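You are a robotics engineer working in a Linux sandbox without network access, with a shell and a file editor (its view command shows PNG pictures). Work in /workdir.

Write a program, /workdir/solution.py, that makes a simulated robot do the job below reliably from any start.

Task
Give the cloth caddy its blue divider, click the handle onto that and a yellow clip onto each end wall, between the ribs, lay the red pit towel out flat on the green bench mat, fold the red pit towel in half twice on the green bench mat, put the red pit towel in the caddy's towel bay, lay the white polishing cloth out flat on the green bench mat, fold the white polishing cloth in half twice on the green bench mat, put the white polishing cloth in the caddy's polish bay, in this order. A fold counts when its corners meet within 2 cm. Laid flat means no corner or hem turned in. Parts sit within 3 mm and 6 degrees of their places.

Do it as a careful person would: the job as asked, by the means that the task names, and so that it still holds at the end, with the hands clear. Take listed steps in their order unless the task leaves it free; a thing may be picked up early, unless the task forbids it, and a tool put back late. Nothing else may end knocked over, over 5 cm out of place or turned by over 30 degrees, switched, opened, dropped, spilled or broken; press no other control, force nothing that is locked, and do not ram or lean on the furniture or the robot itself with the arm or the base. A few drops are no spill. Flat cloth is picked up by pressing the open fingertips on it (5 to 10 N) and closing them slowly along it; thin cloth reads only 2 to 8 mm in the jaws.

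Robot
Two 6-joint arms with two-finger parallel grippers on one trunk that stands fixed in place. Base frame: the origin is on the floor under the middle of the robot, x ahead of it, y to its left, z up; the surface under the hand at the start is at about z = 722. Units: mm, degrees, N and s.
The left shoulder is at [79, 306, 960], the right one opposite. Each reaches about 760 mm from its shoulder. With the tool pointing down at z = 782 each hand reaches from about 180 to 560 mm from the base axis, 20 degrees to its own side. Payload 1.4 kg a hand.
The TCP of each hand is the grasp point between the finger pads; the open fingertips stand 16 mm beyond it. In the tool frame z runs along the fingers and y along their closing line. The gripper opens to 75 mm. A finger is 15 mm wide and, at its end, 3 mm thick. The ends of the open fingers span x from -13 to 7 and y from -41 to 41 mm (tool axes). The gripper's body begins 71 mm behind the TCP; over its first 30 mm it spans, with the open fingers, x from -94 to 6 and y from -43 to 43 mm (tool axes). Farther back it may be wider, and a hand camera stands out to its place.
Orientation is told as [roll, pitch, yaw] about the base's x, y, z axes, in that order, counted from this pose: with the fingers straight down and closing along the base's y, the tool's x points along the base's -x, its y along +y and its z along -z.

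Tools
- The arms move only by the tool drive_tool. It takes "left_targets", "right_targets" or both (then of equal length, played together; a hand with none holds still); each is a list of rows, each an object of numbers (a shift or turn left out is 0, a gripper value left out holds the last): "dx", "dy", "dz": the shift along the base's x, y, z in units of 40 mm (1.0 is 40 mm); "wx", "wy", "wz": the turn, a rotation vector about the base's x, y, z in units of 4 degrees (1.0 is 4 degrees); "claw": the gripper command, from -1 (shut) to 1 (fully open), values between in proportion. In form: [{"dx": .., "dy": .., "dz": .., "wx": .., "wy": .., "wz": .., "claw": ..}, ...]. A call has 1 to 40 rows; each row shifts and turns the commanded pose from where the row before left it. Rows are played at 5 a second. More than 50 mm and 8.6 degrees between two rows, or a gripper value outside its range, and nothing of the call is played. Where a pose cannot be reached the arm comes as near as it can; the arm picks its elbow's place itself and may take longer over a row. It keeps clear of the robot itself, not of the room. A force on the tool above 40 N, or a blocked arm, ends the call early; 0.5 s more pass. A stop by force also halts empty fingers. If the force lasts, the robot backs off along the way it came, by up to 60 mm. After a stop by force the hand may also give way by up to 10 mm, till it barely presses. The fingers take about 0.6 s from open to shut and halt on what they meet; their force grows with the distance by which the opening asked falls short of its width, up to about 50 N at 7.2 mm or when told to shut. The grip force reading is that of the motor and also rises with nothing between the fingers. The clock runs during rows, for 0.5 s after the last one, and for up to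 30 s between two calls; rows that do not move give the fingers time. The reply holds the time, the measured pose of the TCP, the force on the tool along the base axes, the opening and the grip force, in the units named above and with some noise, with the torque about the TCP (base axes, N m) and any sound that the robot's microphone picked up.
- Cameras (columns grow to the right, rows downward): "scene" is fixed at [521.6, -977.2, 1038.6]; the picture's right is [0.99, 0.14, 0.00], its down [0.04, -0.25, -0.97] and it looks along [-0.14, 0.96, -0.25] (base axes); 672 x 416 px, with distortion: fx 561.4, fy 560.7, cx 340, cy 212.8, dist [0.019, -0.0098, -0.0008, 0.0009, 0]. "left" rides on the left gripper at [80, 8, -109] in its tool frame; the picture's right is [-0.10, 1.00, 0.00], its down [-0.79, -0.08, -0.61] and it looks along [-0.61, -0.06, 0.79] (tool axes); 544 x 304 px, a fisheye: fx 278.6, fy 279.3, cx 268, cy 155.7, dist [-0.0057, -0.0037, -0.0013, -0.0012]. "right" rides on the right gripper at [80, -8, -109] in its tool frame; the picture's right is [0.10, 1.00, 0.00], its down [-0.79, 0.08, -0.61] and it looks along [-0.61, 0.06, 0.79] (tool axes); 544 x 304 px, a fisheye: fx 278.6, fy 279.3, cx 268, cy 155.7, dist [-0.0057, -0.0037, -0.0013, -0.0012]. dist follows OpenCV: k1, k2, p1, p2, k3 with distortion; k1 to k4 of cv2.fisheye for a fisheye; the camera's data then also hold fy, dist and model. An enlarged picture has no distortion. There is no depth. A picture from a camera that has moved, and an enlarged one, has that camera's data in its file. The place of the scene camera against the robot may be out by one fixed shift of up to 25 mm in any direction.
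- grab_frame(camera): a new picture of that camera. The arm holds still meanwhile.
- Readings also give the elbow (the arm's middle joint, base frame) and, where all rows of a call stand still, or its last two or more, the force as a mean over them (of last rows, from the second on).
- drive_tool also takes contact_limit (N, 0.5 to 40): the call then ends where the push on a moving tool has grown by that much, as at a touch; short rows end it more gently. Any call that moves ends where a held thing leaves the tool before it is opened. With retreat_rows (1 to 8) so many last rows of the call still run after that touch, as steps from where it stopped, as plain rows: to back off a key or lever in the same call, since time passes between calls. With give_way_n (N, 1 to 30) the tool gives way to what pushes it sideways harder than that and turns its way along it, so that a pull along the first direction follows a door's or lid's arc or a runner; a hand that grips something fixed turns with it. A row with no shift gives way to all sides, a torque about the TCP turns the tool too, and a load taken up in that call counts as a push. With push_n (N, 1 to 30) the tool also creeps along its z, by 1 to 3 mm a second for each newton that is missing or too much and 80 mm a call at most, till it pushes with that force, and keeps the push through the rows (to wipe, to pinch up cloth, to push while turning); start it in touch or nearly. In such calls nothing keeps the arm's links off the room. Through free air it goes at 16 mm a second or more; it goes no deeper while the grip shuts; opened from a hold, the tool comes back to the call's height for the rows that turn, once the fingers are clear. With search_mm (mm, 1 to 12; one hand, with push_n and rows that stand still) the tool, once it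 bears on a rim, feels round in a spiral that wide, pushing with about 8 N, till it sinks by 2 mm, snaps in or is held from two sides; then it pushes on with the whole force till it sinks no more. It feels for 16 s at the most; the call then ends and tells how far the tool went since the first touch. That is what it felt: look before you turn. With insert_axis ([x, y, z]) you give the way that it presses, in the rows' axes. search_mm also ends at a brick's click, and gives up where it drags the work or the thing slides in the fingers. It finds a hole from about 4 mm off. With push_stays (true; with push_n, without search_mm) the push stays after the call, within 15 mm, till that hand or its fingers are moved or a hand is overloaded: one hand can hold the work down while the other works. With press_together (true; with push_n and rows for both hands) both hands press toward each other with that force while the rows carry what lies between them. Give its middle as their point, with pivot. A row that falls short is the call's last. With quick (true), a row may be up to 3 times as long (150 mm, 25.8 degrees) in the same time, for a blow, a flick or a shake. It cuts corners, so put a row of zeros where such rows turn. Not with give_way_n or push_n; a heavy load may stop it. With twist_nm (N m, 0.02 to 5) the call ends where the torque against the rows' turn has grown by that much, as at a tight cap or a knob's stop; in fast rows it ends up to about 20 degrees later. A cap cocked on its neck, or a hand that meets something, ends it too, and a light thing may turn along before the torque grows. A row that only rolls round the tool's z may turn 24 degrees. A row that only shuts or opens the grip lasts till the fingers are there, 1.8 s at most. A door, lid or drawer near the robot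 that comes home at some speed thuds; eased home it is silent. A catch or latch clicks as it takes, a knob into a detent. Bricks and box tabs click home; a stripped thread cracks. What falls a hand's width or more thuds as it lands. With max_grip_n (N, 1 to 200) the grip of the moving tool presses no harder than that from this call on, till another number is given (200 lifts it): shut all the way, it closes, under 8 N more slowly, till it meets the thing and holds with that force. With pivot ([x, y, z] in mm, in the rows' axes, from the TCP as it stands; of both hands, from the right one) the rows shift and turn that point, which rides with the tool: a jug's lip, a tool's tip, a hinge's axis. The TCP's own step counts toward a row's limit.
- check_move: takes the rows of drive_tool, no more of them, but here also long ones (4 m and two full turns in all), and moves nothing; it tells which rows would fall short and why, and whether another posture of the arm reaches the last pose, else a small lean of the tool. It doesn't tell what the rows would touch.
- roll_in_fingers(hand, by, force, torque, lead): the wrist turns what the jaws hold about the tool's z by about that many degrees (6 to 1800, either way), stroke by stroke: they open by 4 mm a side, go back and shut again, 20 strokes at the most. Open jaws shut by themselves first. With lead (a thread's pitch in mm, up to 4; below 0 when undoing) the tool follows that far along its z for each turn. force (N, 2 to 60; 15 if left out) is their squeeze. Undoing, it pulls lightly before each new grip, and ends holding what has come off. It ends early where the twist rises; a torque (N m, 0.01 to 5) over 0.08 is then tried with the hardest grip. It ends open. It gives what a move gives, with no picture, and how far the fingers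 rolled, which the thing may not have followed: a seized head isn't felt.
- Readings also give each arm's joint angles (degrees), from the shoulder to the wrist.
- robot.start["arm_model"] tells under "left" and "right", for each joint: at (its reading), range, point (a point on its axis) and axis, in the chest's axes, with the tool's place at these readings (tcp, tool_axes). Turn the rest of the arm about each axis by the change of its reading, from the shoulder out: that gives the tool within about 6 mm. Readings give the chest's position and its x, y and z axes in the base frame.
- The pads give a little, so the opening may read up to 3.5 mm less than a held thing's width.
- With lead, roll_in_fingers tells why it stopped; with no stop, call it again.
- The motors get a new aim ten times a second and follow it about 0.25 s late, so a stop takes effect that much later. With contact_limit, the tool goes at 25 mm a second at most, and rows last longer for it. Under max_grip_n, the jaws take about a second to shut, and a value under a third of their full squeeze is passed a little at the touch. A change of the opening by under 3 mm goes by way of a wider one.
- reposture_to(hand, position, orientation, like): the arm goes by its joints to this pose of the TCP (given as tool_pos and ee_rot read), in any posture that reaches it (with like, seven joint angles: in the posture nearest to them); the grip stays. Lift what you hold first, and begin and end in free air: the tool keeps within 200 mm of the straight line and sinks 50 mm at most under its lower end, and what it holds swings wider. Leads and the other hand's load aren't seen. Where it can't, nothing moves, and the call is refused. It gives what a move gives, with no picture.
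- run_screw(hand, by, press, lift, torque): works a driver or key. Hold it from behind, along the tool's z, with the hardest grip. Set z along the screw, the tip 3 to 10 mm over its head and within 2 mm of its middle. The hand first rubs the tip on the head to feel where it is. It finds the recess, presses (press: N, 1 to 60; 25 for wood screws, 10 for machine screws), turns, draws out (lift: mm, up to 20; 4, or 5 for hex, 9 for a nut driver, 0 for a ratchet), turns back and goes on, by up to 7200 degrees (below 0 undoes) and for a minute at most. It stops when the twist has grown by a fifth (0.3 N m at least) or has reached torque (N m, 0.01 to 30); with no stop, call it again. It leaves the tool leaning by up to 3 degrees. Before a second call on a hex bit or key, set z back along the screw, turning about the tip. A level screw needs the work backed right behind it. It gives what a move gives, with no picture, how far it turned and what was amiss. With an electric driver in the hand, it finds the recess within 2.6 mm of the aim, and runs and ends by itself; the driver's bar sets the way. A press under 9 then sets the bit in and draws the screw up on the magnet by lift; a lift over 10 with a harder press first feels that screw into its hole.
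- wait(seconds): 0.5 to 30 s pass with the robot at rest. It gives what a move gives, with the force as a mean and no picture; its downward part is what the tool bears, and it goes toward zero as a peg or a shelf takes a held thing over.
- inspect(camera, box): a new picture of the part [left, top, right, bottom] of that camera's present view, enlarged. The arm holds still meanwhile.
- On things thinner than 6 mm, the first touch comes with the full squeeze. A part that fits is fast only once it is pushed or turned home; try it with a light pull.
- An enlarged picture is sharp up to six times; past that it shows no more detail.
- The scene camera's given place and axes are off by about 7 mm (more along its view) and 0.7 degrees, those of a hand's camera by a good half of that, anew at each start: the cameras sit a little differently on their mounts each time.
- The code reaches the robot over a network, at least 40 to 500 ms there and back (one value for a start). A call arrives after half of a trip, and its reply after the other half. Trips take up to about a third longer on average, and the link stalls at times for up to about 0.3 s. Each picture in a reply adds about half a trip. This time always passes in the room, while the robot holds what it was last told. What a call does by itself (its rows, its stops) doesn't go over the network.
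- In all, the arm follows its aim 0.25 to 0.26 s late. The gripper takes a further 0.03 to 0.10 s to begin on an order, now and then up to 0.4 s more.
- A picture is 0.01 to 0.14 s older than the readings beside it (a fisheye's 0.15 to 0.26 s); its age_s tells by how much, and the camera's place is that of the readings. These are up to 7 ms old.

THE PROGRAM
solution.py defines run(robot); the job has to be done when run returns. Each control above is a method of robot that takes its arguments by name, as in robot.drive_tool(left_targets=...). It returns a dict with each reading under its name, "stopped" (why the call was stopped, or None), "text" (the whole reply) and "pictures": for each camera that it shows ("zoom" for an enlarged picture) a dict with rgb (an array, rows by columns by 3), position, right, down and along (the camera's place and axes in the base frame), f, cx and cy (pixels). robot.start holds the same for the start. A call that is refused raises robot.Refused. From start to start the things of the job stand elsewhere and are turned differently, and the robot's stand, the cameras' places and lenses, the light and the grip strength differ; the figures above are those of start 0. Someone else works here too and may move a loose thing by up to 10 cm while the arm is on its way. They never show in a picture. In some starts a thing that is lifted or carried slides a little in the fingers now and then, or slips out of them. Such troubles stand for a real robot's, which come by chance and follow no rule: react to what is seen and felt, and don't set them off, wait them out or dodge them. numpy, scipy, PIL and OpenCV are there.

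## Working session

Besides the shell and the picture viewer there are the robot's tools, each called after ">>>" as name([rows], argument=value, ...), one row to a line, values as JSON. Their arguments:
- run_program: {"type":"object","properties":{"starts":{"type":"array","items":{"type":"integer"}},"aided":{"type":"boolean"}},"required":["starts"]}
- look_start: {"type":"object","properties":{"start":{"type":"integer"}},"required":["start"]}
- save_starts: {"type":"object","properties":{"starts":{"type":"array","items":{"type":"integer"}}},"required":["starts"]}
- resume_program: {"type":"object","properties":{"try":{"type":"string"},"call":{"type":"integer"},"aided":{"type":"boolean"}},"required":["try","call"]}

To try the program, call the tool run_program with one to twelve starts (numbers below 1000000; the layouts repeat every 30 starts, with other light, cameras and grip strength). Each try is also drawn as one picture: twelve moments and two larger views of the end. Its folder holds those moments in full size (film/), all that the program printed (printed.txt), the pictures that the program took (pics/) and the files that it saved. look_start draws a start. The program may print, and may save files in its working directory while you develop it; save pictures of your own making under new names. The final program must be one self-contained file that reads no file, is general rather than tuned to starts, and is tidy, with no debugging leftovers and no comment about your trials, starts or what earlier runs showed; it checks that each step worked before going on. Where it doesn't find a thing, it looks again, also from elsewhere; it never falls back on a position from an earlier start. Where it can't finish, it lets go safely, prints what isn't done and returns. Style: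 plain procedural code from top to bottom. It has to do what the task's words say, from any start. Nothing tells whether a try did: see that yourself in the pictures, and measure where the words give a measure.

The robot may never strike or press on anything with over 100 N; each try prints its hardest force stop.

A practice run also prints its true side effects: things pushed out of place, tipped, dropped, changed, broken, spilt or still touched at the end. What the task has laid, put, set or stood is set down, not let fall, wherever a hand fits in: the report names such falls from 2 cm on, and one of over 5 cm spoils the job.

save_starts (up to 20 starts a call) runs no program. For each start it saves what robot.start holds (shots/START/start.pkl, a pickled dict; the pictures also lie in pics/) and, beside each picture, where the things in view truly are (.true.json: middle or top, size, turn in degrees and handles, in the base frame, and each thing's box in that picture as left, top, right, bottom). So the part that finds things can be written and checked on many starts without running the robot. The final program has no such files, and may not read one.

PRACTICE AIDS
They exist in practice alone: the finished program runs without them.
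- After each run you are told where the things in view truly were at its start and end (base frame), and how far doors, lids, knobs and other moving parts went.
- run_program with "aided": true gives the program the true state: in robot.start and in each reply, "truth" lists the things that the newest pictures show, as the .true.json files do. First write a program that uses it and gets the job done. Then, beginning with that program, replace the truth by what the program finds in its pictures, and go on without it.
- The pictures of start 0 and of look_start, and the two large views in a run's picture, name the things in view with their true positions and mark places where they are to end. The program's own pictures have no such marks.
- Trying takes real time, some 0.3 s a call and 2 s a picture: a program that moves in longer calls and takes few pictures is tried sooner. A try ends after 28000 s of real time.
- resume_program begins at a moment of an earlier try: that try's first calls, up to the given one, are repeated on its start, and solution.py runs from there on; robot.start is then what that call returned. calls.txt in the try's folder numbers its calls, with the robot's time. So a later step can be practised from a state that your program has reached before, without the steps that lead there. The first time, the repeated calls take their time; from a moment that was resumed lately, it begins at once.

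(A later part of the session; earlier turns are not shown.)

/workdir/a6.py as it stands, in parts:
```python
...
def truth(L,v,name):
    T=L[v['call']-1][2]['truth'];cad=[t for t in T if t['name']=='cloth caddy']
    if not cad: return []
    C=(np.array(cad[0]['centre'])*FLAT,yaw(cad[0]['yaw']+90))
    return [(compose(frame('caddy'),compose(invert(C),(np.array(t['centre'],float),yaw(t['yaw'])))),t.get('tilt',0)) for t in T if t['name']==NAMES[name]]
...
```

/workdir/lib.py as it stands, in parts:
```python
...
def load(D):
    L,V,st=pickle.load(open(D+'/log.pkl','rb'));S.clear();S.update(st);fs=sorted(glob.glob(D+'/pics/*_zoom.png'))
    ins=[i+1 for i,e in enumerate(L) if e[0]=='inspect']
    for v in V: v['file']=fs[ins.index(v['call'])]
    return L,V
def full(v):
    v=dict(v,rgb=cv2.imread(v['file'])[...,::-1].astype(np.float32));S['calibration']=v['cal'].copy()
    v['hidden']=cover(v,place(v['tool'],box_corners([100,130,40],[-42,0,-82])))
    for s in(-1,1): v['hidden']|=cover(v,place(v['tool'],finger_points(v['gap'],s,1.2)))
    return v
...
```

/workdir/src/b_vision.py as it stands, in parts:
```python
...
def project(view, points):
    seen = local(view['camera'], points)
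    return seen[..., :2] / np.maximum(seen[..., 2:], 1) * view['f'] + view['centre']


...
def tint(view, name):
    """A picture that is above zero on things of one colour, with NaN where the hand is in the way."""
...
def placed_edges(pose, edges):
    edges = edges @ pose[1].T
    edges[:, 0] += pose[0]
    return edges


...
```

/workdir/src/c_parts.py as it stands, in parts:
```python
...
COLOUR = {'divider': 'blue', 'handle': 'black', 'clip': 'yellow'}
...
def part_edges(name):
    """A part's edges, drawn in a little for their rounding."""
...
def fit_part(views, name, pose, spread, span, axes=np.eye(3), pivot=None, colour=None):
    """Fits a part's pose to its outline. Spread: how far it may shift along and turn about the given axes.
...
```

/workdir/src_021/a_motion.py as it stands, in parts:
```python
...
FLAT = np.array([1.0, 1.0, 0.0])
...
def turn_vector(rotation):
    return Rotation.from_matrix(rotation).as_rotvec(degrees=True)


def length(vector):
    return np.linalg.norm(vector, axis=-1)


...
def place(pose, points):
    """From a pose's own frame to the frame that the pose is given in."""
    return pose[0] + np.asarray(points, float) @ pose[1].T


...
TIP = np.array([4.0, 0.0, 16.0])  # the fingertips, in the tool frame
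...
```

```bash
cd /workdir; cat src/c_*.py
```

```text
# ---------------------------------------------------------------- finding the parts

SIZE = {'divider': np.array([171.0, 4.0, 62.0]), 'handle': np.array([82.0, 20.0, 20.0]), 'clip': np.array([36.0, 11.0, 18.0])}
COLOUR = {'divider': 'blue', 'handle': 'black', 'clip': 'yellow'}
PLATE, TAB = np.array([171.0, 4.0, 40.0]), np.array([70.0, 4.0, 22.0])
HOLDER = np.array([134.0, 44.0, 16.0])  # the block that the loose divider stands in
BAY = {'polish': -89.0, 'towel': 89.0}


def part_edges(name):
    """A part's edges, drawn in a little for their rounding."""
    if name != 'divider':
        return box_edges(SIZE[name] - 0.55, np.zeros(3), 2.5, 2)
    plate, tab = box_edges(PLATE - 0.55, -11 * UP, 2, 3), box_edges(TAB - 0.55, 20 * UP, 2, 2)
    free = np.abs(plate[:, 0, 0]) > np.where(plate[:, 0, 2] > 0, 40, 66)
    return np.vstack([plate[free], tab[tab[:, 0, 2] > 12]])


def fit_part(views, name, pose, spread, span, axes=np.eye(3), pivot=None, colour=None):
    """Fits a part's pose to its outline. Spread: how far it may shift along and turn about the given axes.

    Gives the pose and the share of the outline in view that fits."""
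    edges, images = part_edges(name), [tint(view, colour or COLOUR[name]) for view in views]
    basis = np.kron(np.eye(2), axes) * spread
    pivot = pose[0] if pivot is None else pivot
    state, fitted, share = np.zeros(7), pose, 0.0  # the seventh: by how much the whole outline looks wider
    for width, scale in narrowing(span):
        matches, outline_count = [], 0
        for view, image in zip(views, images):
            placed = placed_edges(fitted, edges)
            facing = ((view['camera'][0] - placed[:, :1]) * placed[:, 1:]).sum(2) > 0
            outline = (facing[:, 0] != facing[:, 1]) & np.isfinite(sample(image, project(view, placed[:, :1]))[:, 0])
            found, pixels, normals = find_edges(view, image, placed, width)
            pixels = exact_edges(view, pixels, normals) if V.get('exact', 1) else pixels
            matches.append((view, edges[found & outline, 0], pixels[found & outline], normals[found & outline]))
            outline_count += outline.sum()
        for _ in range(3):
            normal, pull, fitting = np.eye(7), state.copy(), 0
            for view, points, pixels, normals in matches:
                residual, gradient = misfit(view, place(fitted, points), pixels, normals)
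                jacobian = np.c_[by_motion(place(fitted, points), gradient, pivot) @ basis, 0.15 * length(gradient)]
                residual += jacobian[:, 6] * state[6]
                weighted = jacobian.T * weights(residual, 2 * scale) * 4
                normal, pull = normal + weighted @ jacobian, pull + weighted @ residual
                fitting += (np.abs(residual) < 2).sum()
            state -= np.linalg.solve(normal, pull)
            motion = basis @ state[:6]
            fitted = pivot + motion[:3] + turn(motion[3:]) @ (pose[0] - pivot), turn(motion[3:]) @ pose[1]
            share = fitting / max(outline_count, 20)
    note_part(views, name, fitted, share)
    return fitted, share


def part_evidence(view, name, grid):
    """How much each point of a grid looks like a part, from -1 to 1."""
    pixels = project(view, grid)
    if name != 'handle':
        return np.sign(sample(tint(view, COLOUR[name]), pixels))
    light = sample(np.where(view['hidden'], np.nan, view['rgb'].mean(2)), pixels)
    around = cv2.morphologyEx(np.nan_to_num(light), cv2.MORPH_CLOSE, np.ones((35, 35)))
    evidence = np.clip((0.65 - light / (np.minimum(around, np.percentile(np.nan_to_num(light), 80)) + 1)) * 6, -1, 1)
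    floor = local(frame('caddy'), sight_crossing(view, grid, FLOOR))
    on_label = (np.abs(np.abs(floor[..., 0] - 20) - 89) < LABEL[0] / 2 + 1) & (np.abs(floor[..., 1]) < LABEL[1] / 2 + 1)
    on_wall = over_caddy(view, grid, RIM, 0) != over_caddy(view, grid, FLOOR, -8)
    evidence[on_label | on_wall] = np.minimum(evidence[on_label | on_wall], 0.3)
    evidence[(sample(tint(view, 'grey'), pixels) < -0.1) | (sample(tint(view, 'not green'), pixels) < -0.1)] = -1
    return evidence


def spot_part(views, name, centre, radius, known):
    """Looks for an upright part around a point on the surface that it stands on. Gives its pose, or None."""
    size = SIZE[name]
    grid = ground(centre + size[2] / 2 * UP, radius, 1.5 if radius < 120 else 3)
    layers = []
    for view in views:
        layers.append(np.nan_to_num(part_evidence(view, name, grid)))
        for other, other_size in known:
            layers[-1][sample(np.float32(cover(view, place(other, box_corners(other_size + 1)))), project(view, grid)) > 0.5] = -0.3
    pose, score = find_rectangle((np.mean(layers, 0) + np.max(layers, 0)) / 2, grid, size + [0, 16 * (name == 'divider'), 0], 8)
    note('spot', name, score)
    if score < 0.38:
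        return None
    pose, share = fit_part(views, name, pose, np.array([8, 8, 0.5, 0.05, 0.05, 8]), 20 if name == 'divider' else 7)
    return pose if share > 0.45 else None


def find_parts(hand, name):
    """Finds the loose parts of one kind. Gives their poses, and the boxes of all loose parts seen near them."""
    polish, towel = (place(frame('caddy'), [BAY[bay], 0, FLOOR]) for bay in ('polish', 'towel'))
    mat = at_height(frame('mat')[0], MAT_TOP)
    places = [(polish, 90, (0, 60)), (polish, 90, (-60, 30)), (mat + [0, 90, 0], 170, (0,)), (towel, 90, (0, 40)), (polish, 200, (0, 60))]
    if name == 'divider':
        places = [(at_height(mat, FLOOR) + [x, y, 0], 200, (0,)) for x, y in ((160, 50), (160, -100), (0, 0), (160, 220))]
    for centre, radius, spins in places:
        views = []
        for spin in spins:
            travel(hand, sight_pose(hand, centre, 170 + 0.7 * radius, spin, 30 * (name == 'divider'), 0.15 + 0.005 * abs(spin)), 75)
            views.append(look(hand))
            caddy_in_place(views[-1])
        views = [blanked(view, fitted_parts()) for view in views]
        boxes = []
        for kind in ('divider',) if name == 'divider' else ('clip', 'clip', 'handle')[:2 + (name == 'handle')]:
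            pose = spot_part(views, kind, centre, radius, boxes + fitted_parts())
            boxes += [(pose, SIZE[kind])] if pose else []
        if any(size is SIZE[name] for _, size in boxes):
            return [pose for pose, size in boxes if size is SIZE[name]], boxes
    raise RuntimeError(f'no loose {name} was found standing upright')


# ---------------------------------------------------------------- choosing a grip

def grips(name):
    """The ways to hold a part: a cost, the tool's pose in the part's frame, and the width between the jaws."""
    if name == 'divider':
        options = [(abs(tilt - 36) / 10, [0, 0, 22], 90, tilt, [1, 0, 8], TAB[0]) for tilt in range(24, 52, 3)]
    else:
        options = [(abs(tilt) / 10 + abs(shift) / 5, [shift, 0, 4], 0, tilt, [1, 0, 8], SIZE[name][1])
                   for tilt in range(-16, 33, 8) for shift in np.arange(-2, 3) * SIZE[name][0] / 8]
    if name == 'clip':
        options += [(2 + abs(tilt) / 10 + depth / 8, [0, 0, 9], 90, tilt, [2.5, 0, TIP[2] - depth], SIZE[name][0])
                    for tilt in [*range(-24, 32, 8), *range(32, 56, 2)] for depth in ((6, 11, 16) if tilt > 40 else (6,))]
    for cost, point, heading, tilt, pad, width in options:
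        rotation = aim(UP, heading, tilt)[1]
        yield cost, (point - rotation @ pad, rotation), width


def hand_points(hand, gap):
    body = np.array([[x, y, -71] for x in np.linspace(-94, 6, 11) for y in np.linspace(-43, 43, 9)])
    camera = place(S['mount'][hand], box_corners([24] * 3, [0, 0, -15]))
    stalk = camera.mean(0) + [[-x, 0, 4] for x in range(0, 90, 6)]
    return np.vstack([finger_points(gap, -1), finger_points(gap, 1), body, camera, (camera[::2] + camera[1::2]) / 2, stalk])


def caddy_walls():
    boxes = [(centre, size) for side in (-1, 1) for centre, size in
             (([0, 90 * side], [368, 8]), ([180 * side, 0], [8, 188]), ([0, 80 * side], [12, 12]))]
    return [(compose(frame('caddy'), (np.r_[centre, TABLE], np.eye(3))), np.r_[size, 2 * (RIM - TABLE)]) for centre, size in boxes]


def clearance(points, boxes):
    room = points[:, 2].min() - TABLE + 2
    for pose, size in boxes:
        beyond = np.abs(local(pose, points)) - size / 2
        room = min(room, (length(np.maximum(beyond, 0)) + np.minimum(beyond.max(1), 0)).min())
    return room


def awkwardness(hand, pose, points, boxes):
    """A cost that grows as a pose nears the limits of the arm or brings the hand close to something."""
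    spare = min(reserve(hand, pose), reserve(hand, raised(pose, 35)) + 5)
    if spare < -5:
        return np.inf
    room = clearance(place(pose, points), boxes)
    if room >= 0 and pose[0][0] < 380:
        room = min(room, *(trunk_room(balls_at(hand, raised(pose, height))) for height in (0, 45)))
    return np.inf if room < 0 else max(0, 16 - spare) ** 2 / 50 + max(0, 9 - room) ** 2 / 5


def either_way(pose):
    return [pose, (pose[0], pose[1] @ yaw(180))]


def choose_carry(hand, name, source, target, loose, seat):
    """The best way for a hand to take a part from one pose to another."""
    best, shapes = {'cost': np.inf}, {}
    around = caddy_walls() + fitted_parts() + [box for box in loose if box[0] is not source]
    for cost, grip, width in grips(name):
        gap = min(75, width + 15)
        if gap not in shapes:
            shapes[gap] = hand_points(hand, gap)
        body = shapes[gap] if grip[1][2, 2] < -0.8 or name == 'divider' else np.vstack([shapes[gap], np.linspace(TIP, S['mount'][hand][0], 20)[2:]])
        carry = {'hand': hand, 'name': name, 'size': SIZE[name], 'grip': grip, 'width': width, 'gap': gap, 'cost': cost}
        for key, pose, boxes in (('target', target, fitted_parts() if seat else around), ('source', source, around)):
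            if carry['cost'] < best['cost']:
                costs = [awkwardness(hand, compose(way, grip), body, boxes) for way in either_way(pose)]
                carry.update({key: either_way(pose)[np.argmin(costs)], 'cost': carry['cost'] + min(costs)})
        if carry['cost'] < best['cost']:
            best = carry
    return best


def choose_carries(hand, name, sources, seat, loose, direct=True):
    """The carries that bring one of the parts to its seat: one, or two with a change of grip on the mat."""
    options = [(0 if direct else np.inf, [choose_carry(hand, name, source, seat, loose, True)]) for source in sources]
    if name != 'divider' and min(extra + carries[0]['cost'] for extra, carries in options) > 12:
        spots = [(at_height(frame('mat')[0], MAT_TOP + SIZE[name][2] / 2) + [x, y, 0], yaw(angle))
                 for x in (-90, -20, 50, 110) for y in (120, 60, 0) for angle in range(0, 180, 20)]
        onward = [choose_carry(hand, name, spot, seat, loose, True) for spot in spots if all(length(spot[0] - box[0][0]) > 65 for box in loose)]
        options += [(2 + 3 * (helper != hand), [choose_carry(helper, name, source, last['source'], loose, False), last])
                    for last in sorted(onward, key=lambda carry: carry['cost'])[:24] if last['cost'] < np.inf
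                    for helper in SIDE for source in sources]
    costs = [extra + sum(carry['cost'] for carry in carries) for extra, carries in options]
    if min(costs) == np.inf:
        raise RuntimeError(f'the {name} stands where it cannot be gripped')
    note_carries(options[np.argmin(costs)][1])
    return options[np.argmin(costs)][1]


# ---------------------------------------------------------------- fitting the parts

ENTRY = {'divider': 40.0, 'handle': 10.0, 'clip': 14.0}  # how far above its seat a part first meets the caddy or the divider
SEARCH = [(0, 0), (0, 0), (-1.8, -1), (1.8, 1), (0, 0), (-1.8, 1.8), (1.8, -1.8), (-3.3, -1.5), (3.3, 1.5), (0, -2.5), (0, 2.5)]


def seat_of(name, end=0):
    height = {'divider': FLOOR + 31, 'handle': FLOOR + 62, 'clip': RIM - 5}[name]
    return compose(frame('caddy'), (np.array([177.5 * end, 0, height]), yaw(90)))


def as_felt(view, pose):
    """Corrects a pose found in a view by what the arm's model is off by there."""
    return compose(true_pose(view['hand'], view['read'], errors_of(view['hand'])), compose(invert(view['tool']), pose))


def holds(carry):
    return -4.5 < opening(carry['hand']) - carry['width'] < 1.5


def let_go(hand, gap):
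    """Opens the hand where it stands and draws it back."""
    relax(hand)
    plan(hand, claw=opening(hand), rows=1)
    plan(hand, claw=gap, rows=2)
    pause(hand, 2)
    back = raised((place(goal(hand), [0, 0, -10]), goal(hand)[1]), 5)
    plan(hand, back, step=8)
    plan(hand, raised(back, 30), step=15)
    if not play():
        plan(hand, raised(back, 30), gap, step=12)
        play()
    S['held'].pop(hand, None)
    loosen('caddy', 2)


def pick(carry):
    """Grips a part and lifts it. Tells whether the hand has it."""
    hand, name = carry['hand'], carry['name']
    depth = SIZE[name][2] / 2 - place(carry['grip'], [7, 0, TIP[2]])[2]
    change_to(hand)
    travel(hand, raised(compose(carry['source'], carry['grip']), depth + 26), carry['gap'])
    for glance in range(4):
        view = look(hand)
        locate(view)
        source, share = fit_part([blanked(view, fitted_parts())], name, carry['source'], np.array([1.5, 1.5, 0.3, 0.1, 0.1, 3]), 12)
        if share < (0.25 if name == 'handle' else 0.4):
            if not glance:
                return False
            break
        pose = as_felt(view, compose(source, carry['grip']))
        if not glance:
            hover(hand, raised(pose, depth), 9)
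        if line_up(hand, raised(pose, depth), tolerance=1.0 if name == 'divider' else 1.7) and glance:
            break
    note_truth('before grip', name, compose(invert(frame('caddy')), source), tips(hand) - place(pose, TIP))
    dip(hand, max(2, tips(hand)[2] - place(pose, TIP)[2] - depth + 2), 2)
    plan(hand, pose, step=5)
    for _ in range(2):
        if not play() or tool(hand)[0][2] - pose[0][2] < 2.2:
            break
        dip(hand, min(7, tool(hand)[0][2] - pose[0][2]), 2)
    arrived = play() and tool(hand)[0][2] - pose[0][2] < min(4.5, depth - 2)
    note('at grip', tips(hand) - place(pose, TIP), S['reply'][hand + '_wrist_force'])
    if arrived:
        plan(hand, claw=carry['width'] - 3, rows=4)
        plan(hand, claw=0, rows=1)
        pause(hand, 1)
        play()
    note('closed', opening(hand))
    if not arrived or not holds(carry):
        let_go(hand, carry['gap'])
        return False
    S['held'][hand] = carry
    carry['grip'] = carry['picked'] = place(carry['grip'], local(pose, tool(hand)[0]) * [1, 0, 1]), carry['grip'][1]
    plan(hand, raised(pose, 20), step=6)
    plan(hand, raised(pose, 90 if name == 'divider' else 55), step=20)
    play()
    return still_holds(carry)


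def still_holds(carry):
    if not holds(carry):
        S['held'].pop(carry['hand'], None)
    return holds(carry)


def lower(hand, pose, force=0.0):
    """Goes down to a pose in short stages for as long as the hand follows. Gives the height that is left."""
    left = tool(hand)[0][2] - pose[0][2]
    for _ in range(8):
        before = left
        plan(hand, raised(pose, max(-1, left - 10)), rows=4, push=-force * UP)
        play()
        left = tool(hand)[0][2] - pose[0][2]
        note('lower', force, tool(hand)[0] - pose[0], S['reply'][hand + '_wrist_force'])
        if left < 1.5 or before - left < 3:
            break
    return left


def measure_hold(carry, view, colour=None):
    """Finds how the part sits in the fingers: as it was picked up, or else slid from where it last showed."""
    for grip, spread in ((carry['picked'], [1.2, 0.7, 0.8, 1, 2, 1]), (carry['grip'], [4, 1, 4, 1.5, 10, 1.5])):
        pose, share = fit_part([view], carry['name'], compose(view['tool'], invert(grip)), np.array(spread), 32,
                               view['tool'][1], place(view['tool'], [0, 0, 8]), colour)
        if share > 0.42:
            carry['grip'] = compose(invert(pose), view['tool'])
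            return


def set_down(carry):
    hand = carry['hand']
    travel(hand, raised(compose(carry['target'], carry['grip']), 20))
    measure_hold(carry, look(hand, FINGERS), 'not green' if carry['name'] == 'handle' else None)
    plan(hand, raised(compose(carry['target'], carry['grip']), -1), step=4)
    play()
    let_go(hand, carry['gap'])


def engaged(carry, pose):
    """Whether the held part has entered its seat, rather than resting on it or passing beside it."""
    off = local(compose(pose, invert(carry['grip'])), compose(tool(carry['hand']), invert(carry['grip']))[0])
    return off[2] < ENTRY[carry['name']] - 4 and abs(off[1]) < 4.5


def line_up_over(carry, seat):
    """Lines the held part up over a seat by sight. Gives the tool's pose for the seat, or None if the caddy had moved away."""
    hand, entry = carry['hand'], ENTRY[carry['name']]
    for glance in range(5):
        view = look(hand, WIDE)
        if not caddy_in_place(view):
            return None
        pose = as_felt(view, compose(compose(frame('caddy'), seat), carry['grip']))
        if not glance:
            hover(hand, raised(pose, entry), 7)
        if line_up(hand, raised(pose, entry), local(carry['grip'], -carry['size'][2] / 2 * UP)) and glance:
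            break
    return pose


def insert(carry):
    """Puts the held part into its seat and lets go of it. Tells whether it got that far."""
    hand, name, entry = carry['hand'], carry['name'], ENTRY[carry['name']]
    seat, snaps = compose(invert(frame('caddy')), carry['target']), S['snaps']
    for index, offset in enumerate(SEARCH):
        if name == 'handle' and index % 4 == 0:  # it is too glossy to be measured against the caddy
            travel(hand, sight_pose(hand, place(frame('mat'), [-50, 60, MAT_TOP]), 200, slant=0.5))
            measure_hold(carry, look(hand, FINGERS), 'not green')
        travel(hand, raised(compose(compose(frame('caddy'), seat), carry['grip']), entry + 16), height=CLEAR + 25 * (name == 'divider'))
        if name != 'handle':
            measure_hold(carry, look(hand, AHEAD if name == 'divider' else FINGERS))
        pose = line_up_over(carry, shifted(seat, np.r_[offset, 0]))
        if not still_holds(carry):
            return False
        if not pose:
            continue
        note_truth('above', name, seat, tips(hand) - place(pose, TIP) + np.r_[offset, 0])
        dip(hand, tool(hand)[0][2] - pose[0][2] - entry + 6, 4)
        play()
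        note_truth('dipped', name, seat, tips(hand) - place(pose, TIP) + np.r_[offset, 0])
        left = lower(hand, pose)
        for force in (5,) if name == 'divider' else (7, 13):
            if engaged(carry, pose) and S['snaps'] == snaps:
                left = lower(hand, pose, force)
                note_truth('pushed', name, seat, tips(hand) - place(pose, TIP))
        if S['snaps'] > snaps or engaged(carry, pose) and left < 12:
            let_go(hand, carry['gap'])
            note_truth('released', name, seat, 0)
            return True
        relax(hand)
        plan(hand, raised(tool(hand), entry + 14 - left), step=8)
        play()
        loosen('caddy', 2)
    if name == 'divider':
        raise RuntimeError('the divider does not go into its place')
    set_down(dict(carry, target=carry['source']))
    return False


def press_home(hand, name, part, force):
    """Presses on a part's top with the shut fingers."""
    top = part[0] + SIZE[name][2] / 2 * UP
    poses = [aim(top, heading, tilt) for tilt in range(0, 58, 3) for heading in outward(hand, top) + np.array([0, -15, 15, 30])]
    shape = hand_points(hand, 0)
    pose = min(poses, key=lambda pose: awkwardness(hand, pose, shape, fitted_parts() if name == 'clip' else []) + 10 * pose[1][2, 2])
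    touch = np.array([np.interp(-pose[1][2, 0], [0, 0.2], [1, 6]), 0, TIP[2]])
    pose = top - pose[1] @ touch, pose[1]
    travel(hand, raised(pose, 20), 0)
    hover(hand, pose, 8)
    line_up(hand, pose, touch, 1.2)
    dip(hand, tool(hand)[0][2] - pose[0][2] + 2, 3)
    plan(hand, rows=4, push=-force * UP)
    play()
    note('press', tool(hand)[0] - pose[0], S['reply'][hand + '_wrist_force'])
    plan(hand, rows=2, push=np.zeros(3))
    plan(hand, raised(pose, 40), step=15)
    play()
    loosen('caddy', 2)


def inspect_seat(name, end):
    """Looks at a part's seat from two sides. Gives the part's pose there, or None if it doesn't show."""
    views = []
    change_to('left')
    for spin in (-60, 20):
        travel('left', sight_pose('left', seat_of(name, end)[0], 200, spin, 10), 75)
        views.append(look('left'))
        caddy_in_place(views[-1])
    fits = [fit_part(views, name, raised(seat_of(name, end), lift), np.array([1.5, 1.5, 5, 2, 2, 1]), 7) for lift in (0, 6)]
    pose, share = max(fits, key=lambda fit: fit[1])
    return pose if share > 0.35 else None


def made_fast(name, end, snaps):
    """Makes sure that an inserted part is home: by its snap, or else by sight and by pressing on it."""
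    for force in (10, 16, 22, 0):
        if S['snaps'] > snaps:
            return True
        pose = inspect_seat(name, end)
        if not pose:
            return False
        home = length(pose[0] - seat_of(name, end)[0]) < 2.5 and pose[1][2, 2] > np.cos(np.radians(3 if name == 'divider' else 5))
        if home and (name == 'divider' or not force):
            return True
        if force:
            press_home('left', name, pose, force)
            note_truth('pressed', name, compose(invert(frame('caddy')), seat_of(name, end)), 0)
    return length(pose[0] - seat_of(name, end)[0]) < 4


def clear_way():
    """Moves the loose parts that the divider would land on to the mat."""
    for _ in range(6):
        change_to('left')
        _, loose = find_parts('left', 'handle')
        spans = [local(frame('caddy'), place(pose, box_corners(size)))[:, 0] for pose, size in loose]
        blocking = [box for box, span in zip(loose, spans) if span.min() < 11 and span.max() > -11]
        if not blocking:
            return
        name = 'clip' if blocking[0][1] is SIZE['clip'] else 'handle'
        carry = choose_carries('left', name, [blocking[0][0]], seat_of(name, name == 'clip'), loose, False)[0]
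        if pick(carry):
            set_down(carry)
    raise RuntimeError("a loose part stays in the divider's way")


def mount(hand, name, end=0):
    """Finds a loose part and fits it to the caddy."""
    for _ in range(5):
        change_to(hand)
        sources, loose = find_parts(hand, name)
        if name == 'divider':
            S.setdefault('holder', ((at_height(sources[0][0], TABLE + HOLDER[2] / 2), sources[0][1]), HOLDER))
        carries = choose_carries(hand, name, sources, seat_of(name, end), loose)
        if len(carries) == 2:
            if not pick(carries[0]):
                continue
            set_down(carries[0])
        snaps = S['snaps']
        if pick(carries[-1]) and insert(carries[-1]) and made_fast(name, end, snaps):
            seat = compose(invert(frame('caddy')), seat_of(name, end))
            S['fitted'] += [(raised(seat, -11), PLATE), (raised(seat, 20), TAB)] if name == 'divider' else [(seat, SIZE[name])]
            return
    raise RuntimeError(f'the {name} could not be picked up and fitted')
```

```bash
cd /workdir; cat src/dbg.py src/e15.py src/y_begin.py src/z_run.py build.sh mk.sh; cat a1.py a2.py a6.py | head -150; cat lib.py | head -60
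```

```text
import pickle, time, os, threading, traceback, sys
cv2.setNumThreads(1)
np.set_printoptions(suppress=True,linewidth=200,precision=1,floatmode='fixed')
LOG=[];VIEWS=[];TRUTH={};T0=time.time()
START=int(os.getcwd().split('start')[-1].split('_')[0])
def log(*a):
    with open('log.txt','a') as f: print(len(LOG),*[round(x,2) if isinstance(x,float) else {k:round(float(y),2) for k,y in x.items()} if isinstance(x,dict) else x for x in a],file=f)
class Spy:
    def __init__(s,robot): s.r=robot;s.start=robot.start;s.Refused=robot.Refused;s.note(robot.start)
    def note(s,r):
        for n in {t['name'] for t in r.get('truth',[])}: TRUTH[n]=[t for t in r['truth'] if t['name']==n]
    def __getattr__(s,name):
        def f(**k):
            t=time.time();r=getattr(s.r,name)(**k);s.note(r)
            d={a:b for a,b in r.items() if a!='pictures'}
            who='>'.join(x.name for x in traceback.extract_stack()[:-1] if x.name in globals() and x.name not in('run','main','play','look'))
            LOG.append((name,k,d,dict(S['command']),who,time.time()-t,{h:goal(h) for h in SIDE},S['calibration'].copy()))
            if 'left_tool_pos' in r:
                x=[l for l in r['text'].split('\n') if l and not l.startswith(('left_','right_','chest','time','left joints','right joints','stops so'))]
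                if x and not all('mean' in l for l in x): log('TEXT',who,x)
            return r
        return f
def note(*a): log(*a)
NAMES={'clip':'yellow label clip','handle':'carrying handle','divider':'blue divider'}
def true_part(name,near):
    c=TRUTH['cloth caddy'][0];C=(np.array(c['centre'])*FLAT,yaw(c['yaw']+90))
    t=min(TRUTH[NAMES[name]],key=lambda t:length(local(C,t['centre'])-near))
    return local(C,t['centre']),t['yaw']-c['yaw']-90,t.get('tilt')
def note_part(views,name,pose,share):
    for v in views: v.setdefault('parts',[]).append((name,pose))
    q=compose(invert(frame('caddy')),pose);x=[q[0]]
    if NAMES[name] in TRUTH: p,a,t=true_part(name,q[0]);x=['err',q[0]-p,wrap(bearing(q[1][:,0])-a,180),'tilt',t,np.degrees(np.arccos(min(1,q[1][2,2])))]
    log('fit',name,share,*x)
def note_truth(what,name,seat,felt):
    x=[]
    if NAMES[name] in TRUTH: p,a,t=true_part(name,seat[0]);x=['true',p-seat[0],wrap(a-90,180),t]
    log(what,name,'felt',felt,*x)
def note_carries(cs):
    for c in cs: log('carry',c['hand'],c['name'],'cost',c['cost'],'w',c['width'],'tilt',np.degrees(np.arcsin(-c['grip'][1][2,0])),place(c['grip'],TIP),c['target'][0])
_look=look
def look(hand,box=AHEAD):
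    v=_look(hand,box);v['call']=len(LOG);v['who']=LOG[-1][4];v['gap']=opening(hand);v['tools']={h:tool(h) for h in SIDE}
    flush();VIEWS.append(v);return v
def flush():
    for i,v in enumerate(VIEWS):
        if 'rgb' in v and i<len(VIEWS)-2: VIEWS[i]={a:b for a,b in v.items() if a not in('rgb','hidden')}
    if VIEWS: VIEWS[-1].setdefault('cal',S['calibration'].copy())
def dump():
    flush();pickle.dump((LOG,[{a:b for a,b in v.items() if a not in('rgb','hidden')} for v in VIEWS],{k:v for k,v in S.items() if k not in('robot','reply')}),open('log.pkl','wb'))
def run(robot):
    def dog(): log('WATCHDOG'); dump(); os._exit(3)
    t=threading.Timer(LIMIT,dog); t.daemon=True; t.start()
    try: main(Spy(robot))
    except Exception: log('EXC',traceback.format_exc()[-700:])
    finally: log('END sim',S['reply']['time_s'],'real',time.time()-T0,'cpu',time.process_time()); dump(); t.cancel()
def offset(): return frame('mat')[0]-np.array(TRUTH['green bench mat'][0]['top'])*FLAT if 'green bench mat' in TRUTH else frame('caddy')[0]-np.array(TRUTH['cloth caddy'][0]['centre'])*FLAT
def own(cloth): return np.array(TRUTH[cloth['name']][0]['own_corners'])+offset()
def note_cloth(cloth,what):
    S['robot'].grab_frame(camera='scene');log_cloth(cloth,what)
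def log_cloth(cloth,what):
    t=TRUTH[cloth['name']][0];c=own(cloth)
    log(what,'open',t['lies_open'],'top',t['top_z'],'own',(c-on_mat(0,0)).round().astype(int).tolist(),'d',[int(length((c[i]-c[j])*FLAT)) for i,j in((0,1),(1,2),(2,3),(3,0),(0,2),(1,3))])
def note_shape(cloth,shape):
    S['cloth']=cloth;c,s=four_sides(shape);shape['view']['cloth']=dict(cloth,own=own(cloth),outline=shape['outline'],truth=TRUTH[cloth['name']][0]);shape['view']['pinches']=S['pinched']=[]
    log('SHAPE',shape['open'],shape['whole'],'stray',float(s),sides_of(c));log_cloth(cloth,'  true')
RNG=np.random.default_rng(START)
def rel(p): return (np.array(p)-on_mat(0,0)).round().astype(int).tolist()
def note_pressed(*a): pass
def note_scene(): S['robot'].grab_frame(camera='scene')
def note_pinch(what,ps):
    if what=='shut': S['pinched']+=[(p['inner'],p['outer']) for p in ps]
    for p in ps:
        h=p['hand'];o=unit((p['outer']-p['inner'])*FLAT);d=tips(h)-p['inner']
        if what=='shut': log(what,h,'open',opening(h),'tilt',round(np.degrees(np.arccos(min(1,-p['pose'][1][2,2])))),'dir',round(bearing(o)),'off',np.array([d@o,np.cross(o,d)[2],tips(h)[2]-724]),'Fz',S['reply'][h+'_wrist_force'][2],S['reply'][h+'_grasp_force'])
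    if what!='shut': log(what,[opening(p['hand']) for p in ps],rel(own(S['cloth'])))
def note_held(what,ps,*a): log(what,[(rel(tips(p['hand'])),opening(p['hand'])) for p in ps],'own',rel(own(S['cloth'])),*a)
def note_tips(cloth,ts):
    c=own(cloth)
    for t in ts:
        d=length((c-t['point'])*FLAT);t['id']=int(d.argmin()) if d.min()<24 else -1
    log('tips',[(t['id'],round(float(t['likeness']),1)) for t in ts])
def note_pair(a,b):
    return V.get('oracle',0)*((a['id']>=0)+(b['id']>=0)+2*(min(a['id'],b['id'])>=0 and (a['id']-b['id'])%2)-1)
def note_style(p,line):
    o=unit(p['outer']-p['inner']);w={'along':line,'across':np.cross(line,UP),'diag':p['inward'],'trans':np.cross(p['inward'],UP)}[V['style']]
    return 5*(1-(o@w)**2)
def note_attempt(n,shape):
    if 'draw' in V: V['draw'](n,shape)
def restore(robot,run,call):
    L,_,st=pickle.load(open(f'/workdir/runs/{run}/log.pkl','rb'));S.clear();S.update(st);e=L[call-1]
    k=max(i for i in range(call) if 'left_tool_pos' in L[i][2])
    for x in L[:call]: robot.note(x[2])
    S.update(robot=robot,reply=L[k][2],command=dict(e[3]),calibration=e[7].copy(),queue={h:[] for h in SIDE},pinched=[],held={})
    S['reply']=robot.wait(seconds=0.5)
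    for h in SIDE:
        c=S['command'][h];forget_command(h);S['command'][h]=c;S['claw'][h]=opening(h)
def oc(cloth): return np.array(TRUTH[cloth['name']][0]['own_corners'])
def note_wipe(ps):
    S['pinched']+=[(p['inner'],p['inner']+p['stroke']) for p in ps];log('wipe',[(p['hand'][0],rel(p['inner'])[:2],p['stroke'][:2].round().tolist(),round(np.degrees(np.arccos(min(1,-p['pose'][1][2,2]))))) for p in ps])
def gaps_now(cloth,n):
    c=oc(cloth);d=length((c[:,None]-c)*FLAT)
    return d.max() if n==2 else min(max(d[0,1],d[2,3]),max(d[1,2],d[3,0]))
def note_stroke(n,rests,strokes): log('  rest',n,*[np.array([rests[h]@unit(strokes[h]),np.cross(unit(strokes[h]),rests[h])[2],tips(h)[2]-724]) for h in rests])
MOCK='mock' in os.getcwd()
def note_trouble(): log('TROUBLE',traceback.format_exc()[-600:])
def note_bay(view,shows,rim): view['bay']=(np.packbits(shows>0),rim,own(S['cloth']))
def note_fold(cloth):
    V['T']=list(np.argsort(own(cloth)[:,0])[:2]);log('===== fold',cloth['colour'],S['reply']['time_s'],cloth['aim'])
def note_hems(cloth,top,bot,shape):
    u=unit((top[1]-top[0])*FLAT);B=np.c_[np.cross(u,UP),u];o=own(cloth);est=(bot-top)@B
    T=sorted(V['T'],key=lambda i:o[i]@u);Bo=sorted(set(range(4))-set(T),key=lambda i:o[i]@u);V['order']=[Bo[1],T[1],T[0],Bo[0]]
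    if MOCK: V['mockn']=V.get('mockn',0)+1;top[:]=bot-np.outer([[25,12],[-15,5],[0,0]][(V['mockn']-1)%3],B[:,0])
    log('HEMS est',*est,'true',*((o[Bo]-o[T])@B))
def note_stack(cloth,what,shape=None,points=None,gap=0,stroke=None):
    w=-frame('mat')[1][:,1];o=own(cloth)[V['order']];B=np.c_[w,np.cross(w,UP)];f=lambda P:''.join('(%d,%d)'%tuple(p) for p in (np.reshape(P,(-1,3))@B).round());x=[]
    if what=='strip': log('===== fold2',S['reply']['time_s'],cloth['bite'],{k:V[k] for k in('grasp','depth','shift','comb','slope')});return
    if shape: shape['view']['cloth']['order']=list(V['order']);x=['est %d'%gap,f(points-o[0]),'stroke',f(stroke)]
    log('STACK',what,'gap',round(gaps_now(cloth,2)),f(o[1:]-o[0]),'z',(o[:,2]-724).round().astype(int),TRUTH[cloth['name']][0]['lies_open'],*x)
LIMIT=1000
def main(robot):
    begin(robot);survey();log('===== surveyed',S['reply']['time_s'])
    try:
        clear_way();change_to('right');calibrate_on('right', 'caddy', [(190, -20, 40)], False)
        for h,n,e in(('right','divider',0),('left','handle',0),('left','clip',-1),('left','clip',1)):
            log('=====',n,e,S['reply']['time_s']);mount(h,n,e)
    finally:
        S['queue']={h:[] for h in SIDE};change_to('left');travel('left',sight_pose('left',at_height(frame('caddy')[0],FLOOR),330,0,10),75);look('left');note_scene()
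        for n,e in(('divider',0),('handle',0),('clip',-1),('clip',1)): note_truth('FINAL',n,compose(invert(frame('caddy')),seat_of(n,e)),0)
def begin(robot):
    S.clear()
    S.update(robot=robot, reply=robot.start, command={}, goal={}, lead={}, trim={}, push={}, fitted=[], held={}, snaps=0, squeeze=200, adrift=set(),
             queue={hand: [] for hand in SIDE}, calibration=np.r_[ARM_GUESS, ARM_GUESS, np.zeros(6)],
             covariance=np.diag(np.r_[ARM_SPREAD, ARM_SPREAD, np.ones(6)] ** 2))
    S['claw'] = {hand: opening(hand) for hand in SIDE}
    S['mount'] = {hand: compose(invert(reading(hand)), picture_pose(robot.start['pictures'][hand])) for hand in SIDE}
    S['lens'] = {key: robot.start['pictures']['right'][key] for key in ('f', 'cx', 'cy')}
    for hand in SIDE:
        forget_command(hand)


def let_everything_go():
    """Sets down on the mat whatever the hands still hold, and takes them clear."""
    S['queue'] = {hand: [] for hand in SIDE}
    for hand in SIDE:
        relax(hand)
    play()
    for carry in list(S['held'].values()):
        set_down(dict(carry, target=(on_mat(0, 80, carry['size'][2] / 2), carry['target'][1])))
    holding = [hand for hand in SIDE if has_cloth(hand)]
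    if holding:
        put_back(holding)
    for hand in SIDE:
        park(hand)
        play()


def run(robot):
    begin(robot)
    undone = ['fit the divider', 'fit the handle', 'fit the near clip', 'fit the far clip']
    undone += [f"lay out, fold and stow the {cloth['name']}" for cloth in (TOWEL, POLISHER)]
    try:
        survey()
        clear_way()
        change_to('right')
        calibrate_on('right', 'caddy', [(190, -20, 40)], False)
        for hand, name, end in (('right', 'divider', 0), ('left', 'handle', 0), ('left', 'clip', -1), ('left', 'clip', 1)):
            mount(hand, name, end)
            note('===== mounted', name, S['reply']['time_s'])
            undone.pop(0)
        S['squeeze'] = 22
        for cloth in (TOWEL, POLISHER):
            put_away(cloth)
            undone.pop(0)
        print('The caddy is assembled and both cloths are in their bays.')
    except (RuntimeError, ValueError, IndexError, cv2.error, robot.Refused) as trouble:
        note_trouble()
        print(f"Stopped: {trouble}. Not done: {', '.join(undone)}.")
    let_everything_go()
#!/bin/bash
# ./build.sh e3  -> experiment ; ./build.sh -> final
cd /workdir/src
if [ -n "$1" ]; then cat [a-d]_*.py y_*.py dbg.py $1.py > ../solution.py; else cat [a-d]_*.py y_*.py z_*.py > ../solution.py; fi
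#!/bin/bash
# mock runs on two cores
a=();b=();i=0;for s in "$@"; do if ((i%2)); then b+=($s); else a+=($s); fi; i=$((i+1)); done
timeout 560 python3 mock.py "${a[@]}" > /tmp/m1.txt 2>&1 &
timeout 560 python3 mock.py "${b[@]}" > /tmp/m2.txt 2>&1; wait; cat /tmp/m1.txt /tmp/m2.txt | cut -c1-520
import sys,re,glob,numpy as np
num=lambda s:np.array([float(x) for x in s.split()])
for d in sorted(glob.glob(f'runs/{sys.argv[1]}_start*')):
    print('##',d[-3:]);line=''
    for l in open(d+'/log.txt'):
        m=re.match(r'(\d+) (above|dipped|released|pressed|pushed|FINAL) (\w+) felt (\[.*?\]|0) true \[(.*?)\] (\S+) (\S+)',l)
        if ' carry ' in l and line: print(line);line=''
        if not m: continue
        t=num(m[5])
        if len(sys.argv)>2 and m[3] not in sys.argv[2:]: continue
        if m[2]=='above':
            f=num(m[4][1:-1]);b=t-f
            if not line: line=f'{m[1]} {m[3]} yaw {m[6]} tilt {m[7]}:'
            line+=' b(%.1f,%.1f,%.0f)'%tuple(b)
        elif m[2]=='dipped': line+='t(%.0f,%.0f,%.0f)'%tuple(t)
        elif m[2] in('released','pressed'): line+=' %s(%.0f,%.0f,%.0f)'%(m[2][:3].upper(),*t)
    print(line)
from lib import *
# a2.py batch cols start:call,...
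ims=[]
for a in sys.argv[3].split(','):
    s,c=a.split(':');raw=c.endswith('r');c=int(c.rstrip('r'));L,VV=load(f'runs/{sys.argv[1]}_start{s}');v=min(VV,key=lambda v:abs(v['call']-c))
    im=cv2.imread(v['file']) if raw else overlay(v);cv2.putText(im,f'{s}:{v["call"]}',(4,18),0,.6,(0,255,255),2);ims.append(im)
h=max(i.shape[0] for i in ims);w=max(i.shape[1] for i in ims);n=int(sys.argv[2]);print([i.shape for i in ims])
ims=[np.pad(i,((0,h-i.shape[0]),(0,w-i.shape[1]),(0,0))) for i in ims];ims+=[0*ims[0]]*(-len(ims)%n)
cv2.imwrite('v/a.png',np.vstack([np.hstack(ims[i:i+n]) for i in range(0,len(ims),n)]))
from lib import *
import collections
cv2.setNumThreads(1)
note=note_part=lambda *a:None
NAMES={'clip':'yellow label clip','handle':'carrying handle','divider':'blue divider'}
R=collections.defaultdict(list);rng=np.random.default_rng(0)
def truth(L,v,name):
    T=L[v['call']-1][2]['truth'];cad=[t for t in T if t['name']=='cloth caddy']
    if not cad: return []
    C=(np.array(cad[0]['centre'])*FLAT,yaw(cad[0]['yaw']+90))
    return [(compose(frame('caddy'),compose(invert(C),(np.array(t['centre'],float),yaw(t['yaw'])))),t.get('tilt',0)) for t in T if t['name']==NAMES[name]]
if __name__=='__main__':
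  for d in sorted(glob.glob(f'runs/{sys.argv[1]}_start*')):
    L,VV=load(d);cnt=collections.Counter()
    for i,v in enumerate(VV):
        w=v['who'].split('>')[-1]
        if w not in('pick','insert','set_down','inspect_seat'): continue
        v=full(v);views=[v];kw={}
        if w=='pick':
            c=[(length((p[0]-place(v['tool'],TIP))*FLAT),n,p,t) for n in NAMES for p,t in truth(L,v,n)]
            if not c: continue
            _,name,P,t=min(c,key=lambda x:x[0])
            if t: continue
            start=(P[0]+rng.normal(0,1.2,3)*FLAT,yaw(rng.normal(0,2))@P[1]);args=(np.array([1.5,1.5,.3,.1,.1,3]),12)
        else:
            if not v.get('parts'): continue
            name,start=v['parts'][-1];c=truth(L,v,name)
            if not c: continue
            P,t=min(c,key=lambda x:length(x[0][0]-start[0]))
            if t>30 or length(P[0]-start[0])>9: continue
            if w=='inspect_seat':
                if VV[i-1]['who']==v['who'] and VV[i-1]['call']>v['call']-4: continue
                views.append(full(VV[i+1]));start=P;args=(np.array([1.5,1.5,5,2,2,1]),7)
            else: args=(np.array([1.2,.7,.8,1,2,1]),32,v['tool'][1],place(v['tool'],[0,0,8]),'not green' if name=='handle' else None)
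        cnt[w,name]+=1
        if cnt[w,name]>9: continue
        row=[int(d[-3:]),v['call']]
        for ex in(0,1):
            V['exact']=ex;F,sh=fit_part(views,name,start,*args);row+=[sh,*(F[0]-P[0]),wrap(bearing(F[1][:,0])-bearing(P[1][:,0]),180)]
        R[w,name].append(row)
  for k,r in sorted(R.items()):
    r=np.array(r);print(k,len(r))
    for o in(2,7): print('    share',(100*np.percentile(r[:,o],[0,10,50])).round(),'mean',r[:,o+1:o+5].mean(0),'rms',np.sqrt((r[:,o+1:o+5]**2).mean(0)),'worst',[(int(x[0]),int(x[1])) for x in r[np.argsort(r[:,o])[:3]]])
import glob,pickle,os,sys,json
from mont import mont
exec(''.join(open(f).read() for f in sorted(glob.glob('/workdir/src/[a-d]_*.py'))))
np.set_printoptions(suppress=True,linewidth=200,precision=1,floatmode='fixed')
def load(D):
    L,V,st=pickle.load(open(D+'/log.pkl','rb'));S.clear();S.update(st);fs=sorted(glob.glob(D+'/pics/*_zoom.png'))
    ins=[i+1 for i,e in enumerate(L) if e[0]=='inspect']
    for v in V: v['file']=fs[ins.index(v['call'])]
    return L,V
def full(v):
    v=dict(v,rgb=cv2.imread(v['file'])[...,::-1].astype(np.float32));S['calibration']=v['cal'].copy()
    v['hidden']=cover(v,place(v['tool'],box_corners([100,130,40],[-42,0,-82])))
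    for s in(-1,1): v['hidden']|=cover(v,place(v['tool'],finger_points(v['gap'],s,1.2)))
    return v
def dots(im,v,P,col,r=1):
    for u in project(v,np.reshape(P,(-1,3))):
        if abs(u).max()<2000: cv2.circle(im,tuple((u*8).round().astype(int).tolist()),int(r*8),col,-1,cv2.LINE_AA,3)
def overlay(v):
    v=full(v);im=cv2.imread(v['file'])
    for n,c,e in LANDMARKS: e=placed_edges(frame(n),e);dots(im,v,e[in_sight(v,c,e),0],(0,0,255),.7)
    cv2.drawContours(im,cv2.findContours(np.uint8(v['hidden']),0,1)[0],-1,(255,0,255))
    for n,p in v.get('parts',[]): dots(im,v,placed_edges(p,part_edges(n))[:,0],(255,0,0) if n!='divider' else (0,255,255),.7)
    return im
note=note_part=note_shape=note_carries=lambda *a:None
```

```bash
cd /workdir; cat > a7.py <<'E'
from a6 import *
out=[]
for a in sys.argv[2].split(','):
    s,c=a.split(':');L,VV=load(f'runs/{sys.argv[1]}_start{s}');v=full(min(VV,key=lambda v:abs(v['call']-int(c))))
    name=sys.argv[3];col=sys.argv[4] if len(sys.argv)>4 else COLOUR[name]
    P=min(truth(L,v,name),key=lambda p:length((p[0][0]-place(v['tool'],TIP))*FLAT))[0]
    u=project(v,P[0]).astype(int);R=70 if name=='clip' else 160;Z=3 if name=='clip' else 1.3125
    t=np.nan_to_num(tint(v,col),nan=-9);im=cv2.imread(v['file']);ti=cv2.applyColorMap(np.uint8(np.clip(128+t*300,0,255)),cv2.COLORMAP_JET)
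    F=v['parts'][-1][1] if v.get('parts') else P
    row=[]
    for k,x in enumerate((im,ti)):
        x=cv2.copyMakeBorder(x,400,400,400,400,0)[u[1]+400-R:u[1]+400+R,u[0]+400-R:u[0]+400+R];x=cv2.resize(x,(420,420))
        for Q,cc in((P,(255,255,255)),(F,(255,0,255))):
            for p in project(v,placed_edges(Q,part_edges(name))[:,0]): cv2.circle(x,tuple(((p-u+R+.5)*Z).astype(int).tolist()),1,cc,-1) if k else 0
        row.append(x)
    out.append(np.vstack(row));print(a,v['who'],(F[0]-P[0]))
cv2.imwrite('v/a.png',np.hstack(out))
E
python3 a7.py 022 234:220,234:234,239:453 clip
```

```text
234:220 mount>pick [0.0 0.0 0.0]
234:234 mount>pick [0.0 0.0 0.0]
239:453 mount>pick [0.0 0.0 0.0]
```

View /workdir/v/a.png

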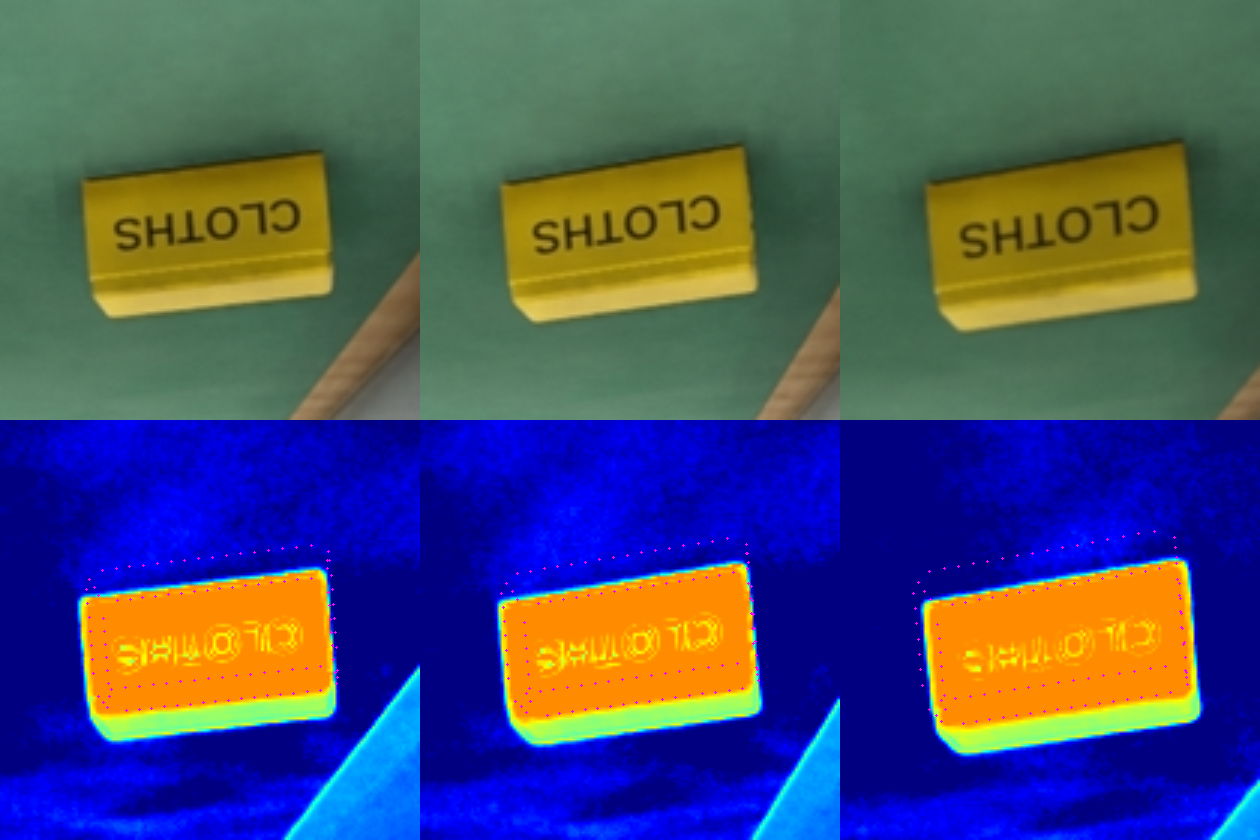

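```bash
cd /workdir; grep -n -A12 "^21[0-9] " runs/022_start234/log.txt | cut -c1-200 | head -40; cat > a8.py <<'E'
from a6 import *
for a in sys.argv[2].split(','):
    s,c=a.split(':');L,VV=load(f'runs/{sys.argv[1]}_start{s}');v=full(min(VV,key=lambda v:abs(v['call']-int(c))))
    name=sys.argv[3]
    P=min(truth(L,v,name),key=lambda p:length((p[0][0]-place(v['tool'],TIP))*FLAT))[0]
    print(a,P[0],v['camera'][0],v['camera'][1][:,2])
    for sp in([1.5,1.5,.3,.1,.1,3],[1.5,1.5,3,.1,.1,3],[5,5,5,.1,.1,3],[5,5,.3,10,10,3]):
        F,sh=fit_part([v],name,P,np.array(sp),12);print('  ',sp,round(sh,2),F[0]-P[0],turn_vector(F[1]@P[1].T))
E
python3 a8.py 022 234:220,234:234,239:453 clip
```

```text
237:211 at grip [-1.3  0.5  0.5] [0.0, -0.8, 2.4]
238:212 closed 10.5
239:215 fit clip 0.4 err [-1.9  0.4  0.1] 0.07 tilt 1 0.35
240:215 fit clip 0.65 err [-1.5 -2.6  2.3] -0.33 tilt 1 5.28
241-220 locate {'caddy': 0.3, 'mat': 0.68} [ 0.0  0.0 -0.0  0.2 -0.1 -0.0]
242-220 fit clip 0.29 err [-1.0 -1.0  0.0] -0.23 tilt 0 0.0
243-223 locate {'caddy': 0.99, 'mat': 0.9} [ 0.0 -0.0 -0.0 -0.0 -0.6  0.1]
244-225 locate {'caddy': 0.99, 'mat': 0.96} [ 0.0  0.0 -0.0 -0.1  0.7 -0.0]
245-225 spot clip 0.12
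246-225 spot clip 0.12
247-227 locate {'caddy': 0.99, 'mat': 1.0} [-0.0  0.0  0.0 -0.3 -1.4  0.0]
248-229 locate {'caddy': 0.99, 'mat': 0.96} [ 0.0  0.0  0.0  0.1  0.4 -0.0]
249-229 spot clip 0.13
250-229 spot clip 0.13
251-231 locate {'caddy': 0.99, 'mat': 0.97} [ 0.2 -0.2  0.0  0.5  0.3 -0.1]
252-231 spot clip 0.83
234:220 [394.9 -53.3 733.0] [258.7 -67.6 787.8] [ 1.0  0.1 -0.0]
   [1.5, 1.5, 0.3, 0.1, 0.1, 3] 0.33 [ 0.6 -0.9  0.0] [-0.0 -0.0  0.5]
   [1.5, 1.5, 3, 0.1, 0.1, 3] 1.0 [ 0.9 -0.8  3.7] [-0.0  0.0  0.6]
   [5, 5, 5, 0.1, 0.1, 3] 1.0 [ 1.4 -0.8  3.5] [-0.0  0.0  0.5]
   [5, 5, 0.3, 10, 10, 3] 0.5 [9.6 1.2 0.1] [  3.8 -20.9   0.5]
234:234 [395.1 -54.0 733.0] [260.9 -56.8 787.9] [ 1.0  0.0 -0.0]
   [1.5, 1.5, 0.3, 0.1, 0.1, 3] 0.29 [ 0.7 -0.5  0.0] [-0.0 -0.0 -0.4]
   [1.5, 1.5, 3, 0.1, 0.1, 3] 1.0 [ 1.1 -0.4  3.6] [-0.0  0.0  0.7]
   [5, 5, 5, 0.1, 0.1, 3] 1.0 [ 1.8 -0.4  3.3] [-0.0  0.0  0.7]
   [5, 5, 0.3, 10, 10, 3] 0.52 [8.3 0.5 0.1] [  4.4 -23.2   0.8]
239:453 [ 387.2 -111.2  733.0] [ 259.4 -114.0  785.7] [ 1.0 -0.0  0.0]
   [1.5, 1.5, 0.3, 0.1, 0.1, 3] 0.27 [0.7 1.2 0.0] [-0.0  0.0 -0.5]
   [1.5, 1.5, 3, 0.1, 0.1, 3] 1.0 [1.2 1.2 3.7] [0.0 0.0 0.1]
   [5, 5, 5, 0.1, 0.1, 3] 1.0 [2.0 1.2 3.4] [0.0 0.0 0.2]
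   [5, 5, 0.3, 10, 10, 3] 0.54 [7.5 2.1 0.1] [  5.6 -28.0   0.9]
```

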